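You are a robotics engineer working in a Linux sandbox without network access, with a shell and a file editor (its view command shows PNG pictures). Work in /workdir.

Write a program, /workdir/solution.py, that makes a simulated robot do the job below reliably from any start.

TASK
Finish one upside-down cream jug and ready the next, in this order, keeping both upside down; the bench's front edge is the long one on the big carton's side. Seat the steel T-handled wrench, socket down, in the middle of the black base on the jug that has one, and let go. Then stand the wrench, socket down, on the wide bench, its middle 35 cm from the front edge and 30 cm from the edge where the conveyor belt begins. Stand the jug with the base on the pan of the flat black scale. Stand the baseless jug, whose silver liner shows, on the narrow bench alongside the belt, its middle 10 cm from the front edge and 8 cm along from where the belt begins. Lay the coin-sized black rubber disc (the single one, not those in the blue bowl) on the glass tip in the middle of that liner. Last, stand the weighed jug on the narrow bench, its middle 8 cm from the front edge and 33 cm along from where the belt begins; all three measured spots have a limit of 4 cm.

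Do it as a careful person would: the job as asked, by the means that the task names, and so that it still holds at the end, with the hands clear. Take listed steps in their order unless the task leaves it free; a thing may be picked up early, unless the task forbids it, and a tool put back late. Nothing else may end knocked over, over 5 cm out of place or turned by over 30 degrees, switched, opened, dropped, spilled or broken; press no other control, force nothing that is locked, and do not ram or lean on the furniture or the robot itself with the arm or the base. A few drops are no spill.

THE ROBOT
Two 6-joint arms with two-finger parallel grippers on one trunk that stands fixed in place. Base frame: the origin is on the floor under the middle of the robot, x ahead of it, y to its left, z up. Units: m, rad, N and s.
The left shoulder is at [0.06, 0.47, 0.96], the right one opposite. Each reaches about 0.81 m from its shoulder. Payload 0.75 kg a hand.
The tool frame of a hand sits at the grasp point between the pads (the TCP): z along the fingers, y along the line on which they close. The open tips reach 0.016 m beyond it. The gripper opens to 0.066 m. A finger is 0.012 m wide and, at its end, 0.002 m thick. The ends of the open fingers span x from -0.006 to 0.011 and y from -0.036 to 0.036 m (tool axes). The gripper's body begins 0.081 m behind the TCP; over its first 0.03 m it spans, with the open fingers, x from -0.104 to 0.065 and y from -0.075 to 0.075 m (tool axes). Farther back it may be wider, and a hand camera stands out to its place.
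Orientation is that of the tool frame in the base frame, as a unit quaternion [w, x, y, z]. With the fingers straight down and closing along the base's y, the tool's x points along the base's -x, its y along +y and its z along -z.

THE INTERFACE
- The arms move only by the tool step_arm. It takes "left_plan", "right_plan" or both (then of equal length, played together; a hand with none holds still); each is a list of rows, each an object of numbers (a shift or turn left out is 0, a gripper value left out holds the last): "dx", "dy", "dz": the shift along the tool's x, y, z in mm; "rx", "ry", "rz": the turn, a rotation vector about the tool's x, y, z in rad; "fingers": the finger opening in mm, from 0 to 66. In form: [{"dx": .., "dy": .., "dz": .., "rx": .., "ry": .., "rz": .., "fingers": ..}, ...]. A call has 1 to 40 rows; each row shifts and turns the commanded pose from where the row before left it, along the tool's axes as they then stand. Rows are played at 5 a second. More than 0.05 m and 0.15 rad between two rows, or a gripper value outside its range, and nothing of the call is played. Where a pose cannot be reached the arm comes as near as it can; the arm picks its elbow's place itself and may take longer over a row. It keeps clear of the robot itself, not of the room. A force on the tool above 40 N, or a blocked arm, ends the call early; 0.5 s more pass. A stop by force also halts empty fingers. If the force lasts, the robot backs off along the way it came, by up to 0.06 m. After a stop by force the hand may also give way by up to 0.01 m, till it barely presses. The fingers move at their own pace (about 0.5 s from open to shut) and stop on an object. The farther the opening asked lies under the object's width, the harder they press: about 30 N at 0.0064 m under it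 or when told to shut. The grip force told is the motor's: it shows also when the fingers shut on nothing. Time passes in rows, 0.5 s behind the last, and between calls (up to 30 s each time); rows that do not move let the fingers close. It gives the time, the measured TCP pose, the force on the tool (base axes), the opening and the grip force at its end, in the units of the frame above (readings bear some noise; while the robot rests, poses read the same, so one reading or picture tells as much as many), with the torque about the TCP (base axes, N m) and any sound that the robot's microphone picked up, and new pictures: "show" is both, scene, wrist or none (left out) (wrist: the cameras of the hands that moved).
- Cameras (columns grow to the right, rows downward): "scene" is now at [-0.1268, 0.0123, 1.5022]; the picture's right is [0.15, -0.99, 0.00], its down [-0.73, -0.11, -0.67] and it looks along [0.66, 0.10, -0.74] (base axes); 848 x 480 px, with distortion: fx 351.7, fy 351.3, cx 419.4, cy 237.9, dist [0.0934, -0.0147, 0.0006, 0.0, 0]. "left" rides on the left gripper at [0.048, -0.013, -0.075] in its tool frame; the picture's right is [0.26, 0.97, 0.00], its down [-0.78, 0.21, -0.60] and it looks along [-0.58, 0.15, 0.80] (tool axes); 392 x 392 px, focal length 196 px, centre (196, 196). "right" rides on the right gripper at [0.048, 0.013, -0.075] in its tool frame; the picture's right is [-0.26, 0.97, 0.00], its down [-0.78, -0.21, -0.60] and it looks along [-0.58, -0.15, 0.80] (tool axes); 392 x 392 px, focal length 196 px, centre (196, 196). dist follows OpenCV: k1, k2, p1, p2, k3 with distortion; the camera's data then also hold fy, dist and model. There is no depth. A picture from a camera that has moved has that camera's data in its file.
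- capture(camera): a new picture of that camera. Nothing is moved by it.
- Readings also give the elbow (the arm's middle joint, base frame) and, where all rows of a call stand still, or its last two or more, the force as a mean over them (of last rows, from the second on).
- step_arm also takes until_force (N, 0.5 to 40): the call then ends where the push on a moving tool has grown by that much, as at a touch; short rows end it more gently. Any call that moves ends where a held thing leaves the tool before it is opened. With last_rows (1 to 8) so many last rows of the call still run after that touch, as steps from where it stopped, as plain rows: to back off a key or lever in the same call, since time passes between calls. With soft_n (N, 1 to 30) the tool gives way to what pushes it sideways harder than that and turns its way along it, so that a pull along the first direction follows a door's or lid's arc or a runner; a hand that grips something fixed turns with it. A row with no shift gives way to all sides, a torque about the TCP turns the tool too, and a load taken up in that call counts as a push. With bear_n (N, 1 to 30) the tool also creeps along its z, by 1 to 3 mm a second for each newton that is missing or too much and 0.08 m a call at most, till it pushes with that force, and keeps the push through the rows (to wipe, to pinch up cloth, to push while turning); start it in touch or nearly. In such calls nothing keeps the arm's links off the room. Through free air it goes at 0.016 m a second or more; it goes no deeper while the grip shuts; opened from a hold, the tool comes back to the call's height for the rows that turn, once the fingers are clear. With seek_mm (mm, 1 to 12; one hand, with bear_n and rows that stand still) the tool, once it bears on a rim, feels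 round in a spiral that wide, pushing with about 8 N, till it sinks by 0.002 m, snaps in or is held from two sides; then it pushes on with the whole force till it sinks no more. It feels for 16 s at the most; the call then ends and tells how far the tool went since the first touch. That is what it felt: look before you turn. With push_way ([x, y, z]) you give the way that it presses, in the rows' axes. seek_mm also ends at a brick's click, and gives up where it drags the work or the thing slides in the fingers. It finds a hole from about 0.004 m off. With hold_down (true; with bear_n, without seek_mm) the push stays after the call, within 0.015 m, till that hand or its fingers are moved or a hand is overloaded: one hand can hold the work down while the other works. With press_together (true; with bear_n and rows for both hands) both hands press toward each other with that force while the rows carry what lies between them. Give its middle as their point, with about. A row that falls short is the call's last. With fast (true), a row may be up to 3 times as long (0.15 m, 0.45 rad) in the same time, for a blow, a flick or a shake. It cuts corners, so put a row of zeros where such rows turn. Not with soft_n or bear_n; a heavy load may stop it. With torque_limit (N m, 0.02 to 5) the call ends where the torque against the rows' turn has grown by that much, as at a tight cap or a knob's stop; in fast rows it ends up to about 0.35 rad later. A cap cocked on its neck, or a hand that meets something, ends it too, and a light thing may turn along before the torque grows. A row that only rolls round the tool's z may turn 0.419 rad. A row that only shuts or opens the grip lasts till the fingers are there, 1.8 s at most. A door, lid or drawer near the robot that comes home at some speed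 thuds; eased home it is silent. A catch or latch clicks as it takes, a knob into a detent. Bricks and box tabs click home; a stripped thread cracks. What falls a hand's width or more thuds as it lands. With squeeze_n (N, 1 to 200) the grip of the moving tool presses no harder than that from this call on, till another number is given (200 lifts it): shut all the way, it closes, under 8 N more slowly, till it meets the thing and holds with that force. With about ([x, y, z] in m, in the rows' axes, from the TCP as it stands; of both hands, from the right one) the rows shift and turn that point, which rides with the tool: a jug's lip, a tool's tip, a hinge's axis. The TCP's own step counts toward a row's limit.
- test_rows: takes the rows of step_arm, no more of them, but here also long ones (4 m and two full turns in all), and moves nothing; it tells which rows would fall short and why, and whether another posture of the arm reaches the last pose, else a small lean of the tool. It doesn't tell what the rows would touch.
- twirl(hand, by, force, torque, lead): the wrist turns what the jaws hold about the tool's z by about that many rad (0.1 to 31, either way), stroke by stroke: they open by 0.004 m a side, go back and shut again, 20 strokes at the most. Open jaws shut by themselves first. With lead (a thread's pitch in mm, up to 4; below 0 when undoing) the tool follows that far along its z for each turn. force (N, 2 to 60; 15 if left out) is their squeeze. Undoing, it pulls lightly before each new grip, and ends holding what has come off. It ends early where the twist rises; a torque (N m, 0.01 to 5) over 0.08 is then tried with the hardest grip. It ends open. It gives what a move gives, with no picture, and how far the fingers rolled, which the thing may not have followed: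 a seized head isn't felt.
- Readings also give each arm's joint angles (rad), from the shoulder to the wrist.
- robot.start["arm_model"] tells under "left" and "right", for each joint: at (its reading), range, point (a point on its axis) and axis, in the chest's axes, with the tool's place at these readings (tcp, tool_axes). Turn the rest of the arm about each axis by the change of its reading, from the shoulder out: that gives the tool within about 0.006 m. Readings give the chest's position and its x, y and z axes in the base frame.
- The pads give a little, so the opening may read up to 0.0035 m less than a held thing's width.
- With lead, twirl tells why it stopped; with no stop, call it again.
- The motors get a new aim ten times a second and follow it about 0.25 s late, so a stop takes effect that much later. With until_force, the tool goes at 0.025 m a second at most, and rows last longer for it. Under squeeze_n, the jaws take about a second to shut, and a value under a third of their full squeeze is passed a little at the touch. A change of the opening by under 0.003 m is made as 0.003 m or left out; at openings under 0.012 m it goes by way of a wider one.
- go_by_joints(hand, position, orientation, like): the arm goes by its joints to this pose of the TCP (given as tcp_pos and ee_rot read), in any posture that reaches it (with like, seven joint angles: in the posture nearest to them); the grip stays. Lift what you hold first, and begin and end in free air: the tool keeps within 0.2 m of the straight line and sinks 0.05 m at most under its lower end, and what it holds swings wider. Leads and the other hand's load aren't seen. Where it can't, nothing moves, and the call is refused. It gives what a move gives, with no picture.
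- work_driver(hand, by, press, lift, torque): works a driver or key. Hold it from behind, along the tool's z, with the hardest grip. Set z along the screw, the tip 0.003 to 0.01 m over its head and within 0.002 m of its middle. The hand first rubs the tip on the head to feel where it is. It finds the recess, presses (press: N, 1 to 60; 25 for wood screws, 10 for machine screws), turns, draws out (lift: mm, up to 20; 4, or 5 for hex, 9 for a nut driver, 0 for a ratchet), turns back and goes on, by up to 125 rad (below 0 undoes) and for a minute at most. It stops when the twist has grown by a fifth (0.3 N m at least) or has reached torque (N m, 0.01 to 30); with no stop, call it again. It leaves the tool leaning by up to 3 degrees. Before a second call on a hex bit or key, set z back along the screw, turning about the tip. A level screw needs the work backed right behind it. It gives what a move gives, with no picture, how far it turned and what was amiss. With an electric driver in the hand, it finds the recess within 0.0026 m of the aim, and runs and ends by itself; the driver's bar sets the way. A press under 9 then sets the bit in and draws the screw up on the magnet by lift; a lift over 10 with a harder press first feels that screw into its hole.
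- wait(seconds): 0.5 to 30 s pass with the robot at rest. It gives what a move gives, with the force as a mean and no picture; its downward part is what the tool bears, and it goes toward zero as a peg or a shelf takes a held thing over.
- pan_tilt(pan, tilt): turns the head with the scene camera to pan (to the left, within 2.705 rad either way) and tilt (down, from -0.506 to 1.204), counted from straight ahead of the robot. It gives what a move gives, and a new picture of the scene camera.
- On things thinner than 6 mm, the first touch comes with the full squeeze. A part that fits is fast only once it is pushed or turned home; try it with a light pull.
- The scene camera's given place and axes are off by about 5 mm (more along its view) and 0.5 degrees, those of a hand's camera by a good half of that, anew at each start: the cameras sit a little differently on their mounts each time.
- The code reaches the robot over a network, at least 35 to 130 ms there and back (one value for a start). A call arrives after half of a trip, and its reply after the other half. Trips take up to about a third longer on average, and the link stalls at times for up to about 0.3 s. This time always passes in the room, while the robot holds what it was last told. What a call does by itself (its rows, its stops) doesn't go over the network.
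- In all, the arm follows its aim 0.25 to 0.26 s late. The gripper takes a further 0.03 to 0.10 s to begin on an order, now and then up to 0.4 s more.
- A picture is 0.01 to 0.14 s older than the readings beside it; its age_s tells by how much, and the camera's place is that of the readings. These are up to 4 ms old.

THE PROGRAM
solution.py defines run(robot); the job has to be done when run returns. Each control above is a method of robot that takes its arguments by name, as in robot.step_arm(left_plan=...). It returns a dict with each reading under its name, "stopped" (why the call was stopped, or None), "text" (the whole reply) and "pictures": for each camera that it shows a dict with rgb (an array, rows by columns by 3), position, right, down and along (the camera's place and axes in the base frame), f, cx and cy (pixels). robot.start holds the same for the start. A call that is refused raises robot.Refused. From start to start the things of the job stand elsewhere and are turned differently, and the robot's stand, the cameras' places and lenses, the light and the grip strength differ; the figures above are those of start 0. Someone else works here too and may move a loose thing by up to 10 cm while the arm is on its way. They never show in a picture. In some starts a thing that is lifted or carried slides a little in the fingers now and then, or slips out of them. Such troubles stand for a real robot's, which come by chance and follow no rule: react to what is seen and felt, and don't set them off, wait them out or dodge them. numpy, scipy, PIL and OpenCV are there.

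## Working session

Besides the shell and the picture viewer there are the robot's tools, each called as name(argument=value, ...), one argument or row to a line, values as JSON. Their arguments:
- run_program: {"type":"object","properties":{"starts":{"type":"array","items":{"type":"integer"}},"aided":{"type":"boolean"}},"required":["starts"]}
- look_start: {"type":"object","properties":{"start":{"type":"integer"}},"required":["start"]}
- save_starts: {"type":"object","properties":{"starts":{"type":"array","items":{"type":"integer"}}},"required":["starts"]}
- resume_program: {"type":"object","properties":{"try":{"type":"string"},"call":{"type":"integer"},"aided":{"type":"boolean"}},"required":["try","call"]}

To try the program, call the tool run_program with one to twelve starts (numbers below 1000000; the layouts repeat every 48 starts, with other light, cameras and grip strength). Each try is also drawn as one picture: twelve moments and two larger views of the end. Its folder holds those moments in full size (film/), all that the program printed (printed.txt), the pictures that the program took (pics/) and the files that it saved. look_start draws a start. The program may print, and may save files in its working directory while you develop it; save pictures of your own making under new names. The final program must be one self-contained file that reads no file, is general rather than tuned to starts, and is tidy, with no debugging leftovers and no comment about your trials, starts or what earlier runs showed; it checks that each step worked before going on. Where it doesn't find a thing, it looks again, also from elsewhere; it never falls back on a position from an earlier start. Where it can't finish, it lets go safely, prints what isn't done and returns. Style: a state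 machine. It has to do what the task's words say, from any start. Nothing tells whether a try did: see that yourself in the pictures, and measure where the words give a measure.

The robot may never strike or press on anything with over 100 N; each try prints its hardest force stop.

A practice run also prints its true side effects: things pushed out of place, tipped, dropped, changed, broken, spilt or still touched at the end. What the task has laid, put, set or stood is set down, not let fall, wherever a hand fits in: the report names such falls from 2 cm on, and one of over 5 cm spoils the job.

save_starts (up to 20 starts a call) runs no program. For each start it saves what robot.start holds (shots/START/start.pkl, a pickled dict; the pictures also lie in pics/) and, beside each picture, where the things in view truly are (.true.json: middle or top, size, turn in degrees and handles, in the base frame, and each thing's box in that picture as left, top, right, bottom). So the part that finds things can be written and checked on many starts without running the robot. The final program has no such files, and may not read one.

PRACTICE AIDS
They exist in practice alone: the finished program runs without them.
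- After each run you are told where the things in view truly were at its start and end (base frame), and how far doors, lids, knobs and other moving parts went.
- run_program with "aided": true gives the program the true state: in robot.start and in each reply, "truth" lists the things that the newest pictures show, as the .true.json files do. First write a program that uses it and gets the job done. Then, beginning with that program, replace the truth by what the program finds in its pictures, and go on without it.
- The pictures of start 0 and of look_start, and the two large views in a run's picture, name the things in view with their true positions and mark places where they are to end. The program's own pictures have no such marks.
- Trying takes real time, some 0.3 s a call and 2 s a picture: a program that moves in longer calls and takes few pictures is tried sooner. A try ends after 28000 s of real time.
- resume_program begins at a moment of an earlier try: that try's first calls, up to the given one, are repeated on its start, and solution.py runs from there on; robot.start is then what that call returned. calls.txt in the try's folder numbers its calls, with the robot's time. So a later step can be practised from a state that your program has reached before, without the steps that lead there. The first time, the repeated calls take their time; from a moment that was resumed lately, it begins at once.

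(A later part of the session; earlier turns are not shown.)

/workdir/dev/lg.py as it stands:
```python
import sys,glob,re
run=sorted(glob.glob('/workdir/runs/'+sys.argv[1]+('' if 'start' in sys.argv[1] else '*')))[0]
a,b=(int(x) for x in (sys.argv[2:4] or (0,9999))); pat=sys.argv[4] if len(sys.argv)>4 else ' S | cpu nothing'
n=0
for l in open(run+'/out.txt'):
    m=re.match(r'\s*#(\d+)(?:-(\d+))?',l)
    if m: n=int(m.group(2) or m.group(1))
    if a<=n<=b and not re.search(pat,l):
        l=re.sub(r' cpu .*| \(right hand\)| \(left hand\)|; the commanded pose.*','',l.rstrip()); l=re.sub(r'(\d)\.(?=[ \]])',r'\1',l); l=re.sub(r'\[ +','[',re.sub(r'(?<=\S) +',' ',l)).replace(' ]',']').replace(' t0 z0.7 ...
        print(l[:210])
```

run_program(
  starts=[4,12,2],
  aided=true,
)

```text
start 4: the program ran to its end; ended at 634 s after 317 calls; force stops 0; side effects: none; picture: runs/024_start4/film.png
truly, at the start (base frame, m): socket wrench middle [0.388, -0.288, 0.756], turned -136.0 degrees; jug base middle [0.378, -0.122, 0.96], turned 78.0 degrees; based vacuum jug middle [0.383, -0.098, 0.841], turned 78.0 degrees; baseless vacuum jug middle [0.454, 0.11, 0.841], turned 180.0 degrees; rubber tip guard middle [0.38, -0.21, 0.724], turned -90.0 degrees; glass tip of the liner top [0.479, 0.11, 0.943], turned 60.0 degrees; jug base middle [0.459, -0.45, 0.896], turned -52.0 degrees; jug base middle [0.461, -0.45, 0.878], turned 80.0 degrees; jug base middle [0.461, -0.45, 0.86], turned -171.0 degrees; jug base middle [0.46, -0.45, 0.842], turned 35.0 degrees; jug lid middle [0.379, -0.119, 0.729], turned to 0.0 degrees (shut 0.0, open 70.0); jug base middle [0.461, -0.45, 0.824], turned 156.0 degrees; jug base middle [0.46, -0.45, 0.806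], turned 62.0 degrees; jug lid middle [0.476, 0.11, 0.729], turned to 0.0 degrees (shut 0.0, open 70.0)
truly, at the end (base frame, m): socket wrench middle [0.592, 0.311, 0.756], turned -103.0 degrees; jug base middle [0.542, -0.175, 0.978], turned 77.0 degrees; end bench top [0.73, 0.8, 0.72], turned -90.0 degrees; based vacuum jug middle [0.548, -0.151, 0.859], turned 77.0 degrees; baseless vacuum jug middle [0.398, -0.044, 0.841], turned -163.0 degrees; rubber tip guard middle [0.423, -0.034, 0.953], turned -113.0 degrees; glass tip of the liner top [0.422, -0.037, 0.943], turned 77.0 degrees; jug base middle [0.459, -0.45, 0.896], turned -52.0 degrees; jug base middle [0.461, -0.45, 0.878], turned 80.0 degrees; jug base middle [0.461, -0.45, 0.86], turned -171.0 degrees; jug base middle [0.46, -0.45, 0.842], turned 35.0 degrees; jug base middle [0.461, -0.45, 0.824], turned 156.0 degrees; jug base middle [0.376, -0.571, 0.77], turned 108.0 degrees; jug base middle [0.46, -0.45, 0.806], turned 62.0 degrees; jug base middle [0.4, 0.33, 0.734], turned -90.0 degrees; jug base middle [0.46, -0.45, 0.788], turned -36.0 degrees
truly, parts that move: jug lid turns from 0 (shut) to 70 (open) degrees: 0 at the start, 0 to 0 on the way, 0 at the end; jug lid turns from 0 (shut) to 70 (open) degrees: 0 at the start, 0 to 0 on the way, 0 at the end; jug lid turns from 0 (shut) to 70 (open) degrees: 0 at the start, 0 to 0 on the way, 0 at the end; kitchen scale tare button slides from 0 (shut) to 2 (open) mm: -0 at the start, -0 to -0 on the way, -0 at the end; mains switch turns from 0 (shut) to 90 (open) degrees: 90 at the start, 90 to 90 on the way, 90 at the end; start button slides from 0 (shut) to 4 (open) mm: -0 at the start, -0 to -0 on the way, -0 at the end; stop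 button slides from 0 (shut) to 4 (open) mm: -0 at the start, -0 to -0 on the way, -0 at the end; jug lid turns from 0 (shut) to 70 (open) degrees: 0 at the start, 0 to 0 on the way, 0 at the end
e found.
Trouble while laying the disc on the glass tip: the disc is not where it was.
Trouble while laying the disc on the glass tip: the disc is not where it was.
Trouble while laying the disc on the glass tip: the disc is not to be found.
Trouble while laying the disc on the glass tip: the disc is not where it was.
Trouble while laying the disc on the glass tip: the disc is not where it was.
Trouble while laying the disc on the glass tip: the disc is not where it was.
Trouble while laying the disc on the glass tip: the disc is not to be found.
Not done: laying the disc on the glass tip; standing the weighed jug on the narrow bench; making sure that all still stands.
calls 317 clock 634.1

start 12: the program ran to its end; ended at 370 s after 180 calls; force stops 4, the hardest at 40 N; side effects: none; picture: runs/024_start12/film.png
truly, at the start (base frame, m): socket wrench middle [0.438, -0.338, 0.756], turned -136.0 degrees; jug base middle [0.428, -0.172, 0.96], turned 78.0 degrees; end bench top [0.78, 0.75, 0.72], turned -90.0 degrees; based vacuum jug middle [0.433, -0.148, 0.841], turned 78.0 degrees; baseless vacuum jug middle [0.492, 0.097, 0.841], turned -4.0 degrees; rubber tip guard middle [0.43, -0.26, 0.724], turned -90.0 degrees; glass tip of the liner top [0.467, 0.099, 0.943], turned -124.0 degrees; jug lid middle [0.429, -0.169, 0.729], turned to 0.0 degrees (shut 0.0, open 70.0); jug base middle [0.509, -0.5, 0.896], turned -52.0 degrees
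truly, at the end (base frame, m): socket wrench middle [0.423, -0.169, 1.008], turned -141.0 degrees; jug base middle [0.428, -0.173, 0.96], turned 79.0 degrees; end bench top [0.78, 0.75, 0.72], turned -90.0 degrees; based vacuum jug middle [0.433, -0.148, 0.841], turned 79.0 degrees; kitchen scale pan top [0.6, -0.232, 0.738], turned 0.0 degrees; baseless vacuum jug middle [0.492, 0.097, 0.841], turned -4.0 degrees; rubber tip guard middle [0.43, -0.26, 0.724], turned -90.0 degrees; glass tip of the liner top [0.467, 0.099, 0.943], turned -124.0 degrees; jug base middle [0.509, -0.5, 0.896], turned -52.0 degrees; jug base middle [0.511, -0.5, 0.878], turned 80.0 degrees; jug base middle [0.511, -0.5, 0.86], turned -171.0 degrees; jug base middle [0.51, -0.5, 0.842], turned 35.0 degrees; jug base middle [0.511, -0.5, 0.824], turned 156.0 degrees; jug base middle [0.51, -0.5, 0.806], turned 62.0 degrees; jug base middle [0.426, -0.621, 0.77], turned 108.0 degrees; jug lid middle [0.429, -0.17, 0.729], turned to 0.0 degrees (shut 0.0, open 70.0)
truly, parts that move: jug lid turns from 0 (shut) to 70 (open) degrees: 0 at the start, 0 to 0 on the way, 0 at the end; kitchen scale tare button slides from 0 (shut) to 2 (open) mm: -0 at the start, -0 to -0 on the way, -0 at the end; jug lid turns from 0 (shut) to 70 (open) degrees: 0 at the start, 0 to 0 on the way, 0 at the end; jug lid turns from 0 (shut) to 70 (open) degrees: 0 at the start, 0 to 0 on the way, 0 at the end; jug lid turns from 0 (shut) to 70 (open) degrees: 0 at the start, 0 to 0 on the way, 0 at the end
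uble while standing the wrench on the wide bench: the wrench is not where it was.
Trouble while standing the wrench on the wide bench: the wrench is not where it was.
Trouble while standing the wrench on the wide bench: the wrench is not where it was.
Trouble while standing the wrench on the wide bench: the wrench is not where it was.
Trouble while standing the wrench on the wide bench: the wrench is not where it was.
Not done: standing the wrench on the wide bench; standing the jug with the base on the scale; standing the baseless jug on the narrow bench; laying the disc on the glass tip; standing the weighed jug on the narrow bench; making sure that all still stands.
calls 180 clock 369.9

start 2: the program ran to its end; ended at 519 s after 257 calls; force stops 35, the hardest at 40 N; side effects: wrench tipped; base a was pushed out of place; wrench was dropped, not set down; socket wrench was let fall 22 cm into its place; picture: runs/024_start2/film.png
truly, at the start (base frame, m): socket wrench middle [0.438, -0.288, 0.756], turned -136.0 degrees; jug base middle [0.428, -0.122, 0.96], turned 78.0 degrees; end bench top [0.78, 0.8, 0.72], turned -90.0 degrees; based vacuum jug middle [0.433, -0.098, 0.841], turned 78.0 degrees; baseless vacuum jug middle [0.56, 0.133, 0.841], turned -1.0 degrees; rubber tip guard middle [0.43, -0.21, 0.724], turned -90.0 degrees; glass tip of the liner top [0.535, 0.134, 0.943], turned -121.0 degrees; jug base middle [0.509, -0.45, 0.896], turned -52.0 degrees; jug base middle [0.511, -0.45, 0.878], turned 80.0 degrees
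truly, at the end (base frame, m): socket wrench middle [0.576, -0.029, 0.755], turned 20.0 degrees; jug base middle [0.421, -0.13, 0.96], turned 84.0 degrees; end bench top [0.78, 0.8, 0.72], turned -90.0 degrees; based vacuum jug middle [0.423, -0.105, 0.841], turned 84.0 degrees; kitchen scale pan top [0.6, -0.182, 0.738], turned 0.0 degrees; baseless vacuum jug middle [0.56, 0.133, 0.841], turned -1.0 degrees; rubber tip guard middle [0.429, -0.215, 0.724], turned -80.0 degrees; glass tip of the liner top [0.535, 0.134, 0.943], turned -121.0 degrees; jug base middle [0.543, -0.413, 0.896], turned -62.0 degrees; jug base middle [0.545, -0.412, 0.878], turned 70.0 degrees; jug base middle [0.413, -0.465, 0.779], turned 39.0 degrees; jug base middle [0.545, -0.412, 0.86], turned -180.0 degrees; jug base middle [0.413, -0.468, 0.761], turned 13.0 degrees; jug base middle [0.544, -0.412, 0.842], turned 25.0 degrees; jug base middle [0.412, -0.47, 0.742], turned -84.0 degrees; jug base middle [0.545, -0.412, 0.824], turned 147.0 degrees
truly, parts that move: jug lid turns from 0 (shut) to 70 (open) degrees: 0 at the start, 0 to 0.1 on the way, 0 at the end; kitchen scale tare button slides from 0 (shut) to 2 (open) mm: -0 at the start, -0 to -0 on the way, -0 at the end
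ench on the wide bench: the wrench is not where it was.
Trouble while standing the wrench on the wide bench: the right arm fell short.
Trouble while standing the wrench on the wide bench: the wrench is not where it was.
Trouble while standing the wrench on the wide bench: no hand can take the wrench where it has to go.
Trouble while standing the wrench on the wide bench: no hand can take the wrench where it has to go.
Not done: standing the wrench on the wide bench; standing the jug with the base on the scale; standing the baseless jug on the narrow bench; laying the disc on the glass tip; standing the weighed jug on the narrow bench; making sure that all still stands.
calls 257 clock 519.0
```

```bash
cd /workdir && python3 dev/lg.py 024_start4 0 215 ' S |check_load|held H|fingers [12] '
```

```text
#0 prepare t=0.0 socket w [388 -288 756] y-136; based va [383 -98 841] y78; baseless [454 110 841] y180; rubber t [380 -210 724] y-90 t0 z0.72
  #0-3 calibrate [44.7 -7.9 -68]
  #4-7 calibrate [44 11.7 -75.5]
#8 seat_wrench t=14.4 socket w [388 -288 756] y-136; based va [383 -98 841] y78; baseless [454 110 841] y180; rubber t [380 -210 724] y-90 t0 z0.72
  #8-8 is_seated False true [10.2 -165.5 -244] t0 dyaw 11.0
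  #9-9 choose right z [0.18, 0.17, -0.97] p [387.5 -294 781.9] q [25.8 19.4 126.3 12.8 21.2 -30.3] dyaw -12 q [49 12.1 82.1 -4.1 72.1 16.6]
  #11 find H Wrench 0.78/171 [396.5 -286.1 721.3] yaw 45.0 tilt [-0.9 -2.5] d [8.7 11 1.3]
  #13 find H Wrench 0.71/239 [386.5 -281.7 722.8] yaw 45.2 tilt [0.8 0.4] d [-0.9 0.4 1.9]
  #9-18 take w 7.2 off [1.7 13.7 2.9] skew [-2.3 1.1 0.6] held-nominal [-0.9 0 -0.8]
  #22 find H BasedJug 0.90/61 [375.2 -101.7 725] yaw 78.9 tilt [2.8 0] d [-0.7 0.4 1.9]
  #21-22 compare est [42.5 -36.9 50.8] [-3 0.9 -2.2] true [41.2 -37.5 50] t2 dyaw -1.0
  #25 find H BasedJug 0.94/90 [375.5 -118 724.3] yaw 78.9 tilt [-0.3 -0.3] d [-1 2.5 1.3]
  #24-25 compare est [-0.5 -0.7 14] [0.4 0.4 -0.3] true [0.2 -1.5 14] t1 dyaw 1.0
  #27 find H BasedJug 0.95/96 [374.6 -118.8 724.3] yaw 79.0 tilt [-0.3 -0.2] d [-0.4 -1 0]
  #26-27 compare est [1 -1.7 8.7] [-2 0.8 -0.3] true [0.2 -1.5 9] t2 dyaw 1.0
  #30 find H BasedJug 0.92/89 [375.8 -118.5 724.6] yaw 79.0 tilt [-0.4 -0.3] d [0.5 0.8 0.3]
  #29-30 compare est [1.3 -0.4 16.4] [0.3 -1.4 -0] true [0.2 -1.5 17] t2 dyaw 1.0
  #32 find H BasedJug 0.91/78 [375.1 -117.4 724.2] yaw 79.0 tilt [-0.1 -0.2] d [-0.2 -0.1 -0.4]
  #31-32 compare est [-1.7 -0.5 18.4] [0.1 -0.5 0.1] true [-2.8 -1.5 19] t1 dyaw 1.0
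  #34 find H BasedJug 0.88/75 [374.7 -117.9 724.1] yaw 79.0 tilt [-0.2 -0.1] d [0.1 -0.2 -0.2]
  #33-34 compare est [-1.7 -0.3 15.8] [0.2 0.1 0] true [-2.8 -0.5 16] t1 dyaw 1.0
  #36 find H BasedJug 0.92/96 [375.4 -118.5 724.3] yaw 79.1 tilt [-0.4 -0.2] d [0.1 0.2 0.2]
  #35-36 compare est [2.7 1.1 14.3] [-0.1 -0.1 -0.1] true [2.2 0.5 15] t1 dyaw 1.0
  #38 find H BasedJug 0.91/87 [375.1 -118.1 724.5] yaw 79.1 tilt [-0.3 -0.1] d [0.1 0.1 0.3]
  #37-38 compare est [-0.2 -0.2 12.5] [-0.2 0.2 0] true [-0.8 -0.5 13] t1 dyaw 1.0
  #40 find H BasedJug 0.91/84 [375.1 -117.6 724.5] yaw 79.1 tilt [-0.1 -0.2] d [-0.1 -0.3 -0]
  #39-40 compare est [-1.1 1 15.7] [0.2 0.1 -0] true [-1.8 0.5 16] t1 dyaw 1.0
  #42 find H BasedJug 0.93/101 [375.9 -118.6 724.3] yaw 79.0 tilt [-0.4 -0.3] d [-0.1 0.3 -0.2]
  #41-42 compare est [1.5 0.1 4.5] [0.1 -0.5 0] true [1.2 -0.5 5] t1 dyaw 1.0
  #42-46 touch_down True lag [-0 1.7 6.2] F [7.5, 10.2, 14.6]
#50 seat_wrench t=95.7 socket w [379 -122 1000] y-146 t0 z0.964; based va [383 -98 841] y78; baseless [454 110 841] y180; rubber t [380 -210 724] y-90 t0 z0.72
  #51 find H BasedJug 0.92/105 [374.8 -119.1 724.9] yaw 79.1 tilt [-0.4 -0] d [0.3 -0.6 0.7]
  #51 rest H Wrench 0.78/249 [375.9 -117.1 968.3] yaw 34.6 tilt [-1.1 0.5] d [1.7 1.4 -0.7]
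  #50-51 is_seated True true [1.2 0.5 0] t0 dyaw 1.0
#51 stand_wrench t=96.5 socket w [379 -122 1000] y-146 t0 z0.964; based va [383 -98 841] y78; baseless [454 110 841] y180; rubber t [380 -210 724] y-90 t0 z0.72
  #53-53 choose left z [0.54, -0.76, -0.36] p [335.8 -163.2 1029.1] q [70.9 34.5 69.4 -62.7 17.5 -22.2] dyaw 30 q [14.6 47.5 102.9 -14.1 -39.8 -82.6]
  #54-55 by_joints [63.9 2.1 114.4 32.8 -12.7 -114.7] [64.1 2.1 114.2 34.7 -12.3 -116.5] t 110.0
  #57 find H Wrench NONE near [378.8 -128.8 963.9]
Trouble while standing the wrench on the wide bench: the wrench is not where it was.
#57 let_go t=112.3
#59 stand_wrench t=116.5 socket w [379 -122 1000] y-146 t0 z0.964; based va [383 -98 841] y78; baseless [454 110 841] y180; rubber t [380 -210 724] y-90 t0 z0.72
  #60-61 by_joints [46.5 -10.8 117.1 29.4 14.7 -94] [46.6 -10 117.7 29.8 14.1 -94.7] t 119.2
  #63-63 choose left z [0.52, -0.73, -0.45] p [425.2 -99.1 1028.9] q [58.3 31.1 71.7 -13.6 14.6 104.9] dyaw 45 q [6.1 46.2 100 -6.1 -29.3 93.8]
  #65 find H Wrench 0.53/113 [388.5 -124.2 959.7] yaw 40.5 tilt [-3.5 1.2] d [10.8 8.3 -4.4]
  #66-67 by_joints [58.8 18.2 90.4 -48.3 9.6 144.5] [58.8 17.3 90.9 -49.4 9.6 145.4] t 136.0
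  #68 find H Wrench 0.60/137 [390.1 -119.7 961.3] yaw 41.4 tilt [0 1.7] d [0.9 -2.9 6.5]
  #63-77 take w 6.9 off [12.9 9.2 -2.7] skew [-2.1 -1.4 2.6] held-nominal [-0.9 0.3 -0.1]
  #80-81 by_joints [4 34.3 93.9 -0.6 -13.9 90.9] [3.9 32.9 93.5 -1.4 -13.7 91.5] t 160.6
  #86-89 touch_down True lag [-6.3 1.9 -13.4] F [-12.9, 2.2, 6.9]
#93 stand_wrench t=179.2 socket w [654 333 756] y-105; based va [383 -98 841] y79; baseless [454 110 841] y180; rubber t [380 -210 724] y-90 t0 z0.72
  #94-95 by_joints [-4.2 14.6 106.2 -5 15.9 55.3] [-4 15.4 106.7 -4.2 15.8 54.5] t 182.4
#97 weigh_jug t=186.8 socket w [654 333 756] y-105; based va [383 -98 841] y79; baseless [454 110 841] y180; rubber t [380 -210 724] y-90 t0 z0.72
  #100-100 choose right z [0.27, 0.34, -0.9] p [335.5 -100.1 983.1] q [54 4.4 104.2 -2.2 43.1 4.4] dyaw 0 q [32 18.8 80.5 10.9 54.2 -23.1]
  #102 find H BasedJug 0.92/196 [379.5 -127.2 723.4] yaw 79.5 tilt [-1.4 -0.5] d [2.1 -3.7 -1.5]
  #104 find H BasedJug 0.77/218 [374.6 -112.5 724.4] yaw 79.6 tilt [0.3 -0.2] d [-1.9 3.4 -0.2]
  #100-109 take w 23.4 off [-1.1 14.2 4.5] skew [-1.2 1.8 0.5] held-nominal [-1.4 0.9 -1]
  #117-124 touch_down True lag [1.3 0.2 2.4] F [9.9, 7.6, 10.7]
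#128 weigh_jug t=263.5 socket w [654 333 756] y-105; based va [548 -151 859] y77 t0 z0.738; baseless [454 110 841] y180; rubber t [380 -210 724] y-90 t0 z0.72
#130 stand_baseless t=268.9 socket w [654 333 756] y-105; based va [548 -151 859] y77 t0 z0.738; baseless [454 110 841] y180; rubber t [380 -210 724] y-90 t0 z0.72
  #131-131 choose left z [0.4, -0.17, -0.9] p [499.9 175 948.1] q [34.9 20.5 87 -3.8 48.2 16.1] dyaw 11 q [55.6 30.3 71 -17.5 60.3 52.5]
  #133 find H BaselessJug 0.78/102 [477.2 105.5 721.4] yaw 172.7 tilt [-0.7 -0.4] d [-11.6 -6.2 4.2]
  #135 find H BaselessJug 0.77/82 [483.3 107.4 723.2] yaw 172.7 tilt [-1 -0.6] d [6.4 1.2 2.8]
  #131-140 take w 3.5 off [6.5 6.2 3.2] skew [-2.6 -0.7 2.8] held-nominal [1.1 -0.4 0.4]
  #148-157 touch_down True lag [3.4 2 -2.7] F [8.8, -9.3, 11.1]
#161 stand_baseless t=317.1 socket w [654 333 756] y-105; based va [548 -151 859] y77 t0 z0.738; baseless [398 -44 841] y-163; rubber t [380 -210 724] y-90 t0 z0.72
#163 lay_disc t=322.9 socket w [654 333 756] y-105; based va [548 -151 859] y77 t0 z0.738; baseless [398 -44 841] y-163; rubber t [380 -210 724] y-90 t0 z0.72
  #163-163 is_seated False true [-41.9 -173.3 -223] t0 dyaw 28.0
  #164-164 choose right z [0.08, 0.29, -0.96] p [376.6 -215.5 737.6] q [33.1 30.8 119.5 39.6 18.6 -79] dyaw -15 q [49.3 28.8 69.8 2.6 62.5 -11.9]
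  #166 find H Disc 1.00/43 [381.4 -212.2 721.4] yaw 0.2 tilt [-0.4 -0.1] d [6.7 -8.1 -3]
  #168 find H Disc 1.00/72 [380.1 -210.9 720.7] yaw 0.2 tilt [-0.4 -0.9] d [-1.3 1.3 -0.8]
  #170 find H Disc 1.00/80 [379.9 -210.8 721] yaw 0.2 tilt [-0.8 -1.2] d [-0.3 0.2 0.3]
  #175 find H Disc 0.98/88 [379.1 -210.3 721.1] yaw 0.2 tilt [-1.3 -1.4] d [-0.8 0.5 0]
  #180 find H Disc 0.99/89 [379 -210.1 721.4] yaw 0.2 tilt [-1.5 -1.4] d [-0.1 0.2 0.3]
  #185 find H Disc 0.93/84 [378.8 -209.9 721.7] yaw 0.2 tilt [-1.6 -1.4] d [-0.2 0.2 0.3]
  #169-185 straddle_disc [-0.2 -0.1 -0.2]
  #164-186 take w 23.3 off [2.9 8.4 1.8] skew [-1.2 1.8 0.5] held-nominal [0 -0.1 1]
  #190 find H BaselessJug 0.86/94 [422.2 -31.9 724.9] yaw -169.7 tilt [0.1 -0.9] d [-0.7 3.4 3.1]
  #189-190 compare est [-29.1 -78.2 153.4] [7.6 -2.6 5.9] true [-31.9 -79.3 152] t9 dyaw 11.0
  #192 find H BaselessJug 0.92/145 [415.6 -28.3 724.4] yaw -169.7 tilt [0.6 0.2] d [0.3 1.8 0.2]
  #191-192 compare est [-0.2 -1.8 43.9] [-0 -0.4 0] true [-1.9 -2.3 44] t2 dyaw 5.0
  #195 find H BaselessJug 0.76/76 [416.3 -29.2 724.5] yaw -169.7 tilt [0.2 0.1] d [0.3 0.5 0.1]
  #194-195 compare est [0.2 -1.2 12.2] [0.3 -0 0.2] true [-0.9 -1.3 12] t1 dyaw 5.0
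  #197 find H BaselessJug 0.75/74 [416.1 -29.3 724.2] yaw -169.7 tilt [0.2 0.1] d [0 -0.1 -0.3]
  #196-197 compare est [0.5 -1.2 12.6] [-3.4 -1.4 -0.2] true [0.1 -0.3 11] t1 dyaw 5.0
  #199 find H BaselessJug 0.82/80 [416.8 -29.5 724.7] yaw -169.7 tilt [0.2 -0.1] d [0 -0.1 0.5]
  #198-199 compare est [-0.8 2.6 13] [2.4 0.8 -0.1] true [-0.9 2.7 11] t4 dyaw 5.0
  #201 find H BaselessJug 0.69/68 [416.2 -28.8 724.2] yaw -169.7 tilt [0.3 0.1] d [0.1 0.2 -0.5]
  #200-201 compare est [-0.4 -2 11.2] [-0.1 -0.1 -0] true [-0.9 -1.3 10] t1 dyaw 5.0
  #203 find H BaselessJug 0.77/74 [416.5 -29.1 724.2] yaw -169.7 tilt [0.3 0.1] d [0.1 -0 0.1]
  #202-203 compare est [0.7 0.2 11.9] [0 -0.1 -0] true [1.1 0.7 10] t1 dyaw 5.0
  #206 find H BaselessJug 0.73/59 [416.1 -28.9 724.1] yaw -169.7 tilt [0.1 0.3] d [0.7 0.7 -0.2]
  #205-206 compare est [-0.4 1.2 3.4] [0.7 0.1 -0] true [0.1 2.7 6] t18 dyaw 4.0
#210 lay_disc t=396.5 socket w [654 333 756] y-105; based va [548 -151 859] y77 t0 z0.738; baseless [398 -44 841] y-163; rubber t [423 -34 953] y-113 t24 z0.943
  #211 find H BaselessJug 0.88/147 [416 -28.3 724.8] yaw -169.7 tilt [0.6 0] d [-1.4 -1.2 0.7]
  #211 rest H Disc 0.51/37 [417 -31 951.4] yaw -21.9 tilt [3 -2.2] d [0.8 -0.4 3.6]
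  #215 find H BaselessJug 0.81/127 [412.7 -26.4 724.8] yaw -169.7 tilt [0.9 0.7] d [-0.8 0.3 -0.1]
  #215 rest H Disc 0.57/27 [414.7 -28.8 951.7] yaw -21.9 tilt [0.6 -1.5] d [-1.9 3 4.3]
  #210-215 is_seated False true [1.1 2.7 6] t24 dyaw 5.0
```

```bash
cd /workdir && python3 dev/lg.py 024_start2 0 130 ' S |check_load|held H|fingers [12] ' | cut -c1-200
```

```text
#0 prepare t=0.0 socket w [438 -288 756] y-136; based va [433 -98 841] y78; baseless [560 133 841] y-1; rubber t [430 -210 724] y-90 t0 z0.72
  #0-3 calibrate [48.3 -13.6 -71.4]
  #9 fingers 3 0.86 [-1.8 2.8 -3.5]
  #11 fingers 3 0.81 [-1.8 2.6 -3.8]
  #11 fingers 3 0.80 [-1.8 2.8 -3.4]
  #11 fingers 3 0.82 [-1.8 2.8 -3.7]
  #13 fingers 3 0.95 [-4.3 -0.5 3.8]
  #13 fingers 3 0.78 [-1.8 2.8 -3.3]
  #13 fingers 3 0.96 [-4.3 -0.3 3.9]
  #13 fingers 3 0.86 [-1.8 2.8 -3.6]
  #13 fingers 3 0.94 [-4.3 -0.4 3.8]
  #13 fingers 3 0.83 [-1.8 2.8 -3.4]
  #4-13 calibrate [52.5 14 -77.1]
#14 seat_wrench t=26.8 socket w [438 -288 756] y-136; based va [433 -98 841] y78; baseless [560 133 841] y-1; rubber t [430 -210 724] y-90 t0 z0.72
  #14-14 is_seated False true [10.2 -165.5 -244] t0 dyaw 11.0
  #15-15 choose right z [0.24, 0.24, -0.94] p [439 -273.6 782.3] q [24.2 24.7 117.8 20.6 19.8 -38.8] dyaw -11 q [46.1 18.2 74.1 -4.7 68.1 13.9]
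  #17 find H Wrench 0.86/186 [441.4 -293.7 717.2] yaw 45.6 tilt [-2.1 -0.8] d [4.2 -15.4 -2.8]
  #19 find H Wrench 0.83/285 [436.4 -284.7 720] yaw 45.9 tilt [0.1 -0.1] d [-2.3 1.5 2.5]
  #15-24 take w 7.2 off [-0.1 -8.6 -0] skew [-1.9 -0.9 0.7] held-nominal [0.3 0.1 -0.6]
  #28 find H BasedJug 0.85/74 [437.3 -112 717.4] yaw 78.7 tilt [1.7 -1.2] d [6.2 -0.7 -2.7]
  #27-28 compare est [32.1 -35.1 54.2] [-0.5 1.1 -0.9] true [34.2 -36.5 51] t1 dyaw 0.0
  #31 find H BasedJug 0.91/109 [431.9 -126.5 720.6] yaw 78.7 tilt [-1.3 -0.8] d [-1.5 1.5 3.5]
  #30-31 compare est [0.9 0.2 11.8] [0.2 -0.2 0.1] true [1.2 -1.5 12] t2 dyaw 1.0
  #33 find H BasedJug 0.93/108 [432.5 -126.4 720.6] yaw 78.6 tilt [-1.2 -0.9] d [0.3 -0.4 0.1]
  #32-33 compare est [-0.6 -1.1 14] [-0.2 0.1 0.1] true [-0.8 -2.5 14] t1 dyaw 1.0
  #35 find H BasedJug 0.91/105 [432.7 -126.1 720.7] yaw 78.6 tilt [-1.1 -0.9] d [0.1 0.1 0.1]
  #34-35 compare est [-0.4 0 16] [0 0.1 -0.4] true [0.2 -1.5 16] t1 dyaw 0.0
  #37 find H BasedJug 0.83/100 [432.9 -124.9 720.9] yaw 78.6 tilt [-1.2 -0.5] d [1.9 1.6 0.1]
  #36-37 compare est [-0.1 2.7 8] [0.8 -1.1 -0.3] true [1.2 1.5 10] t3 dyaw 0.0
  #40 find H BasedJug 0.93/111 [432.8 -126 721] yaw 78.6 tilt [-1.1 -0.9] d [-1.7 -1.7 0.2]
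  #39-40 compare est [1.3 1.1 13.8] [0.1 0.2 -0.1] true [1.2 0.5 14] t2 dyaw 1.0
  #42 find H BasedJug 0.89/106 [432.9 -126.4 721] yaw 78.6 tilt [-1.2 -1] d [-0.2 0.1 -0]
  #41-42 compare est [1.4 1.1 14.3] [-0.1 -0 0.1] true [1.2 0.5 14] t2 dyaw 1.0
  #44 find H BasedJug 0.92/105 [432.4 -126.1 720.8] yaw 78.5 tilt [-1.1 -0.9] d [-0.1 -0 -0.3]
  #43-44 compare est [-0.2 0.9 15.8] [0.1 0 0.3] true [-0.8 -0.5 16] t2 dyaw 1.0
  #46 find H BasedJug 0.89/95 [431.4 -126 720.5] yaw 78.5 tilt [-1.1 -0.6] d [0.1 0.1 -0.2]
  #45-46 compare est [-1.6 0.2 6.6] [0.3 -0.4 -0] true [-0.8 -1.5 7] t2 dyaw 1.0
  #49 find H BasedJug 0.88/103 [431.7 -125.8 720.4] yaw 78.4 tilt [-0.9 -0.7] d [0 -0.4 -0.1]
  #48-49 compare est [0.4 2.6 19.3] [0.4 -2.3 0.3] true [0.2 -0.5 19] t3 dyaw 1.0
  #51 find H BasedJug 0.90/106 [432.3 -126.1 720.6] yaw 78.4 tilt [-1 -0.8] d [0.3 0 0.2]
  #50-51 compare est [0.2 -0.5 17.8] [-0.1 -0.1 -0.2] true [1.2 -2.5 18] t1 dyaw 1.0
  #53 find H BasedJug 0.91/115 [432.4 -126.5 720.9] yaw 78.5 tilt [-1.2 -0.5] d [1 0.3 0.3]
  #52-53 compare est [2.8 -1 8.9] [-3.5 0.1 -0.1] true [2.2 -0.5 9] t2 dyaw 0.0
  #56 find H BasedJug 0.89/113 [432.3 -126.4 719.9] yaw 78.5 tilt [-1.1 -0.9] d [-1.5 -0.2 -1]
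  #55-56 compare est [3.8 0.3 13.7] [-0.5 -0.5 -0.2] true [4.2 0.5 14] t1 dyaw 0.0
  #58 find H BasedJug 0.93/111 [432.6 -126.9 720.1] yaw 78.5 tilt [-1.1 -0.9] d [0.3 -0.4 0.2]
  #57-58 compare est [-0.3 0.4 14.6] [0.2 0 -0.3] true [0.2 0.5 15] t2 dyaw 0.0
  #60 find H BasedJug 0.87/113 [432 -127.1 719.8] yaw 78.5 tilt [-1.2 -0.8] d [-0.3 0.2 -0.3]
  #59-60 compare est [1.1 0.1 3.8] [-0 -0.2 0.3] true [1.2 -0.5 4] t2 dyaw 1.0
  #60-63 touch_down True lag [1.2 2.4 -14.9] F [15.6, 16.1, 5.0]
#67 seat_wrench t=125.2 socket w [430 -123 1000] y-147 t0 z0.964; based va [433 -98 841] y78; baseless [560 133 841] y-1; rubber t [430 -210 724] y-90 t0 z0.72
  #68 find H BasedJug 0.82/92 [432.3 -126.5 719.8] yaw 78.5 tilt [-0.7 -0.5] d [1.4 -1.5 0.1]
  #68 rest H Wrench 0.84/272 [430.8 -123.7 963.7] yaw 34.0 tilt [-1.8 0.4] d [1.2 1.6 -0.1]
  #67-68 is_seated True true [2.2 -0.5 0] t0 dyaw 0.0
#68 stand_wrench t=126.0 socket w [430 -123 1000] y-147 t0 z0.964; based va [433 -98 841] y78; baseless [560 133 841] y-1; rubber t [430 -210 724] y-90 t0 z0.72
  #70-70 choose left z [0.5, -0.74, -0.45] p [477.5 -82.8 1028.9] q [51.9 34.7 65.5 11.8 17.2 76.9] dyaw 60 q [7.8 50.7 88.9 26.5 -24.4 71.1]
  #72 find H Wrench NONE near [430.5 -111.5 964]
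Trouble while standing the wrench on the wide bench: the wrench is not where it was.
#72 let_go t=138.5
#74 stand_wrench t=142.7 socket w [430 -123 1000] y-147 t0 z0.964; based va [433 -98 841] y78; baseless [560 133 841] y-1; rubber t [430 -210 724] y-90 t0 z0.72
  #76-76 choose left z [0.64, -0.68, -0.36] p [387.3 -144.8 1029.2] q [67.3 36.4 66.1 -62.8 21.2 -24.4] dyaw 15 q [6.3 51.7 91.9 -41.3 -37.9 -68.3]
  #78 find H Wrench NONE near [430.8 -111.7 964]
Trouble while standing the wrench on the wide bench: the wrench is not where it was.
#78 let_go t=157.0
#80 stand_wrench t=161.2 socket w [430 -123 1000] y-147 t0 z0.964; based va [433 -98 841] y78; baseless [560 133 841] y-1; rubber t [430 -210 724] y-90 t0 z0.72
  #82-82 choose left z [0.55, -0.71, -0.45] p [477.1 -81.1 1028.9] q [53.1 34.3 66.2 -2.5 16.5 92.8] dyaw 45 q [3.4 51.8 86.4 -9.5 -21.4 97.1]
  #84 find H Wrench 0.65/130 [447.5 -115.7 950.9] yaw 33.6 tilt [4.6 -2.8] d [12.6 -7.8 -13.4]
  #86 find H Wrench 0.57/153 [429.3 -122.5 951.7] yaw 35.4 tilt [2 -1] d [-12.8 1.6 -3.8]
  #82-91 take w 7.6 off [-3.7 -12 -12.3] skew [2 2.2 -4.5] held-nominal [1 -0.2 0]
  #92 STOP stretch 0.549 the left arm was stopped: stopped in row 4: the force on the tool passed its limit at 40 N (the readings are from after the stop); the com
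  #93 STOP stretch 0.548 the left arm was stopped: stopped in row 6: the force on the tool passed its limit at 40 N (the readings are from after the stop); the com
  #96 STOP stretch 0.548 the left arm was stopped: stopped in row 3: the force on the tool passed its limit at 40 N (the readings are from after the stop); the com
  #97 STOP stretch 0.548 the left arm was stopped: stopped in row 6: the force on the tool passed its limit at 40 N (the readings are from after the stop); the com
  #98 STOP stretch 0.546 the left arm was stopped: stopped in row 6: the force on the tool passed its limit at 40 N (the readings are from after the stop); the com
  #99 STOP stretch 0.545 the left arm was stopped: stopped in row 5: the force on the tool passed its limit at 40 N (the readings are from after the stop); the com
Trouble with the wrench: the left arm was stopped: stopped in row 5: the force on the tool passed its limit at 40 N (the readings are from after the stop)
  #100 STOP stretch 0.545 the left arm was stopped: stopped in row 5: the force on the tool passed its limit at 40 N (the readings are from after the stop); the com
  #101 STOP stretch 0.544 the left arm was stopped: stopped in row 6: the force on the tool passed its limit at 40 N (the readings are from after the stop); the com
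  #102 STOP stretch 0.545 the left arm was stopped: stopped in row 7: the force on the tool passed its limit at 40 N (the readings are from after the stop); the com
  #103 STOP stretch 0.545 the left arm was stopped: stopped in row 6: the force on the tool passed its limit at 40 N (the readings are from after the stop); the com
Trouble while standing the wrench on the wide bench: the left arm was stopped: stopped in row 6: the force on the tool passed its limit at 40 N (the readings are from after the stop)
#103 let_go t=207.5
  #103-107 touch_down True lag [-0.7 -1.1 5.9] F [4.9, -8.7, 5.7]
#113 stand_wrench t=221.0 socket w [436 -117 1000] y-144 t0 z0.964; based va [438 -93 841] y81; baseless [560 133 841] y-1; rubber t [430 -210 724] y-90 t0 z0.72
  #115-115 choose left z [0.19, -0.91, -0.36] p [481.2 -74 1029.2] q [44.1 37.7 62.3 62.2 33.6 22.9] dyaw 75 q [6.6 49.5 95.2 9.3 -31.4 88.8]
  #117 find H Wrench 0.63/129 [414.1 -134.1 961] yaw 30.3 tilt [-2.5 0.7] d [-18.5 -14.8 9.2]
  #119 find H Wrench 0.57/177 [421.3 -122.1 953.5] yaw 29.5 tilt [0.7 0.4] d [6.4 7 -1.4]
  #115-127 take w 7.2 off [-15.3 -18.2 -10.5] skew [-0.2 1.5 -3.4] held-nominal [-0.5 1.4 0.5]
  #128 STOP stretch 0.564 the left arm was stopped: stopped in row 3: the force on the tool passed its limit at 40 N (the readings are from after the stop); the com
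  #129 STOP stretch 0.564 the left arm was stopped: stopped in row 7: the force on the tool passed its limit at 40 N (the readings are from after the stop); the com
  #130 STOP stretch 0.564 the left arm was stopped: stopped in row 7: the force on the tool passed its limit at 40 N (the readings are from after the stop); the com
```

```bash
cd /workdir && python3 dev/lg.py 024_start12 0 90 ' S |check_load|held H|fingers [12] ' | cut -c1-200
```

```text
#0 prepare t=0.0 socket w [438 -338 756] y-136; based va [433 -148 841] y78; baseless [492 97 841] y-4; rubber t [430 -260 724] y-90 t0 z0.72
  #0-3 calibrate [52.6 -13.2 -76.6]
  #4-7 calibrate [49.9 11.8 -71.5]
#8 seat_wrench t=15.2 socket w [438 -338 756] y-136; based va [433 -148 841] y78; baseless [492 97 841] y-4; rubber t [430 -260 724] y-90 t0 z0.72
  #8-8 is_seated False true [10.2 -165.5 -244] t0 dyaw 11.0
  #9-9 choose right z [0.25, 0.23, -0.94] p [443.3 -337.7 782.4] q [14.4 22.5 122 28.8 20.1 -54.6] dyaw -11 q [39.6 10.7 85 -2.7 64.4 7.8]
  #11 find H Wrench 0.79/170 [434.8 -347.5 714.8] yaw 50.9 tilt [-4 -0.8] d [-6.8 -3.2 -5.5]
  #13 find H Wrench 0.83/290 [433.6 -330.2 718.2] yaw 51.2 tilt [0.7 0.7] d [2.6 2 1.5]
  #9-19 take w 7.3 off [-6.4 9.2 -1.9] skew [-3.3 -2.2 1.2] held-nominal [-0.7 0.1 0.2]
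  #23 find H BasedJug 0.82/53 [431.6 -168.2 714] yaw 83.5 tilt [1.9 -0.2] d [4.3 -13.7 -4.3]
  #22-23 compare est [38 -22.1 60.1] [-2.4 -3 -6.6] true [36.2 -26.5 53] t4 dyaw -5.0
  #26 find H BasedJug 0.93/107 [433.8 -185.3 720.1] yaw 83.3 tilt [-1.8 -0.9] d [-0.2 2.7 6.7]
  #25-26 compare est [0.2 -3 11.5] [-0.2 -0.4 0.2] true [0.2 -4.5 11] t2 dyaw 1.0
  #28 find H BasedJug 0.92/98 [434.4 -183.4 720.4] yaw 83.3 tilt [-1.4 -1] d [0.2 0.3 0.3]
  #27-28 compare est [-1.9 -1.9 13.7] [0.1 0.4 0.1] true [-1.8 -3.5 14] t2 dyaw 1.0
  #30 find H BasedJug 0.95/107 [434.5 -184.5 720.3] yaw 83.1 tilt [-1.6 -1] d [0.2 -0.3 -0]
  #29-30 compare est [-0.2 -0.2 14.2] [-0.1 0.3 -0.2] true [0.2 -1.5 14] t2 dyaw 1.0
  #32 find H BasedJug 0.90/109 [433.7 -184.3 720.3] yaw 83.1 tilt [-1.6 -0.8] d [-0.2 0.3 -0]
  #31-32 compare est [0.7 0.5 3.8] [0.1 -0.1 0] true [1.2 -1.5 4] t2 dyaw 1.0
  #32-35 touch_down True lag [1.8 1 -11.5] F [17.0, 15.2, 5.2]
#39 seat_wrench t=70.8 socket w [429 -173 1000] y-147 t0 z0.964; based va [433 -148 841] y78; baseless [492 97 841] y-4; rubber t [430 -260 724] y-90 t0 z0.72
  #40 find H BasedJug 0.92/98 [433.2 -183.6 720.3] yaw 83.1 tilt [-1.1 -0.5] d [1 -1.3 0.1]
  #40 rest H Wrench 0.86/283 [432.4 -178.9 963.9] yaw 37.8 tilt [-2.3 -0.4] d [0.8 2.4 -0.4]
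  #39-40 is_seated True true [1.2 -0.5 0] t0 dyaw 0.0
#40 stand_wrench t=71.7 socket w [429 -173 1000] y-147 t0 z0.964; based va [433 -148 841] y78; baseless [492 97 841] y-4; rubber t [430 -260 724] y-90 t0 z0.72
  #42-42 choose left z [0.45, -0.82, -0.36] p [485.2 -144 1029.3] q [53.3 47.9 45.1 22 19.8 69.5] dyaw 60 q [13.7 54.4 85.2 23.7 -30.1 76.9]
  #43-44 by_joints [54.6 16.4 100.6 -13.2 -12.7 101.8] [55 16.2 100.6 -14.8 -12.2 102.9] t 83.5
  #46 find H Wrench 0.57/109 [453 -176.1 949.6] yaw 43.5 tilt [0.2 1.2] d [14.1 -1.4 -14.5]
  #47-48 by_joints [54.1 33.8 68.3 6.9 10 86.9] [54.3 32.5 68.8 7.2 9.7 86.4] t 88.2
  #50 find H Wrench 0.59/144 [440.8 -174 956.4] yaw 40.1 tilt [-0.9 1.2] d [-12.6 3.4 4.7]
  #42-55 take w 7.0 off [1.9 2 -7.7] skew [0.8 -0.2 0.9] held-nominal [-0 0.5 0.5]
  #56 STOP stretch 0.576 the left arm was stopped: stopped in row 5: the force on the tool passed its limit at 40 N (the readings are from after the stop); the com
  #57 STOP stretch 0.576 the left arm was stopped: stopped in row 6: the force on the tool passed its limit at 40 N (the readings are from after the stop); the com
  #58 STOP stretch 0.575 the left arm was stopped: stopped in row 7: the force on the tool passed its limit at 40 N (the readings are from after the stop); the com
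  #59 STOP stretch 0.578 the left arm was stopped: stopped in row 9: the force on the tool passed its limit at 40 N (the readings are from after the stop); the com
Trouble while standing the wrench on the wide bench: the left arm was stopped: stopped in row 9: the force on the tool passed its limit at 40 N (the readings are from after the stop)
#59 let_go t=104.8
  #59-63 touch_down True lag [1.6 -1.7 -16.9] F [17.9, -20.4, 0.2]
#69 stand_wrench t=119.5 socket w [423 -169 1008] y-141 t16 z0.947; based va [433 -148 841] y79; baseless [492 97 841] y-4; rubber t [430 -260 724] y-90 t0 z0.72
  #69-70 by_joints [48.8 17.7 85.5 71.3 11.9 13.5] [49.1 20.4 85 67.1 12.3 17.7] t 120.5
  #72-72 choose left z [0.49, -0.79, -0.36] p [385.1 -202.8 1029.3] q [66.2 47.8 45.8 -24.3 18.7 -63.2] dyaw 30 q [15.9 55.6 83 -23.5 -29.8 -72.8]
  #73-74 by_joints [60.8 14.6 100.1 15.2 -11.4 -100.9] [60.6 13.9 100.3 14.9 -11 -101] t 134.4
  #76 find H Wrench NONE near [432.3 -169.6 956.4]
Trouble while standing the wrench on the wide bench: the wrench is not where it was.
#76 let_go t=136.5
#78 stand_wrench t=140.7 socket w [423 -169 1008] y-141 t16 z0.947; based va [433 -148 841] y79; baseless [492 97 841] y-4; rubber t [430 -260 724] y-90 t0 z0.72
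  #79-80 by_joints [43.3 -1.4 107.2 11.4 14.7 -79.3] [43.5 -0.5 107.6 9.9 14.5 -77.8] t 143.1
  #82-82 choose left z [0.49, -0.79, -0.36] p [385.3 -203 1029.3] q [66.2 47.8 45.6 -24.3 18.8 -63.2] dyaw 30 q [15.9 55.6 83 -23.5 -29.8 -72.8]
  #83-84 by_joints [60.9 14.7 100 15.4 -11.7 -101.3] [60.7 13.8 100.3 15 -11.7 -101.1] t 157.8
  #86 find H Wrench NONE near [432.5 -169.8 956.4]
Trouble while standing the wrench on the wide bench: the wrench is not where it was.
#86 let_go t=159.8
#88 stand_wrench t=164.0 socket w [423 -169 1008] y-141 t16 z0.947; based va [433 -148 841] y79; baseless [492 97 841] y-4; rubber t [430 -260 724] y-90 t0 z0.72
  #89-90 by_joints [45.1 -1 107.5 13.4 12.1 -82.6] [45.4 0 107.8 12.7 11.9 -81.9] t 166.6
```

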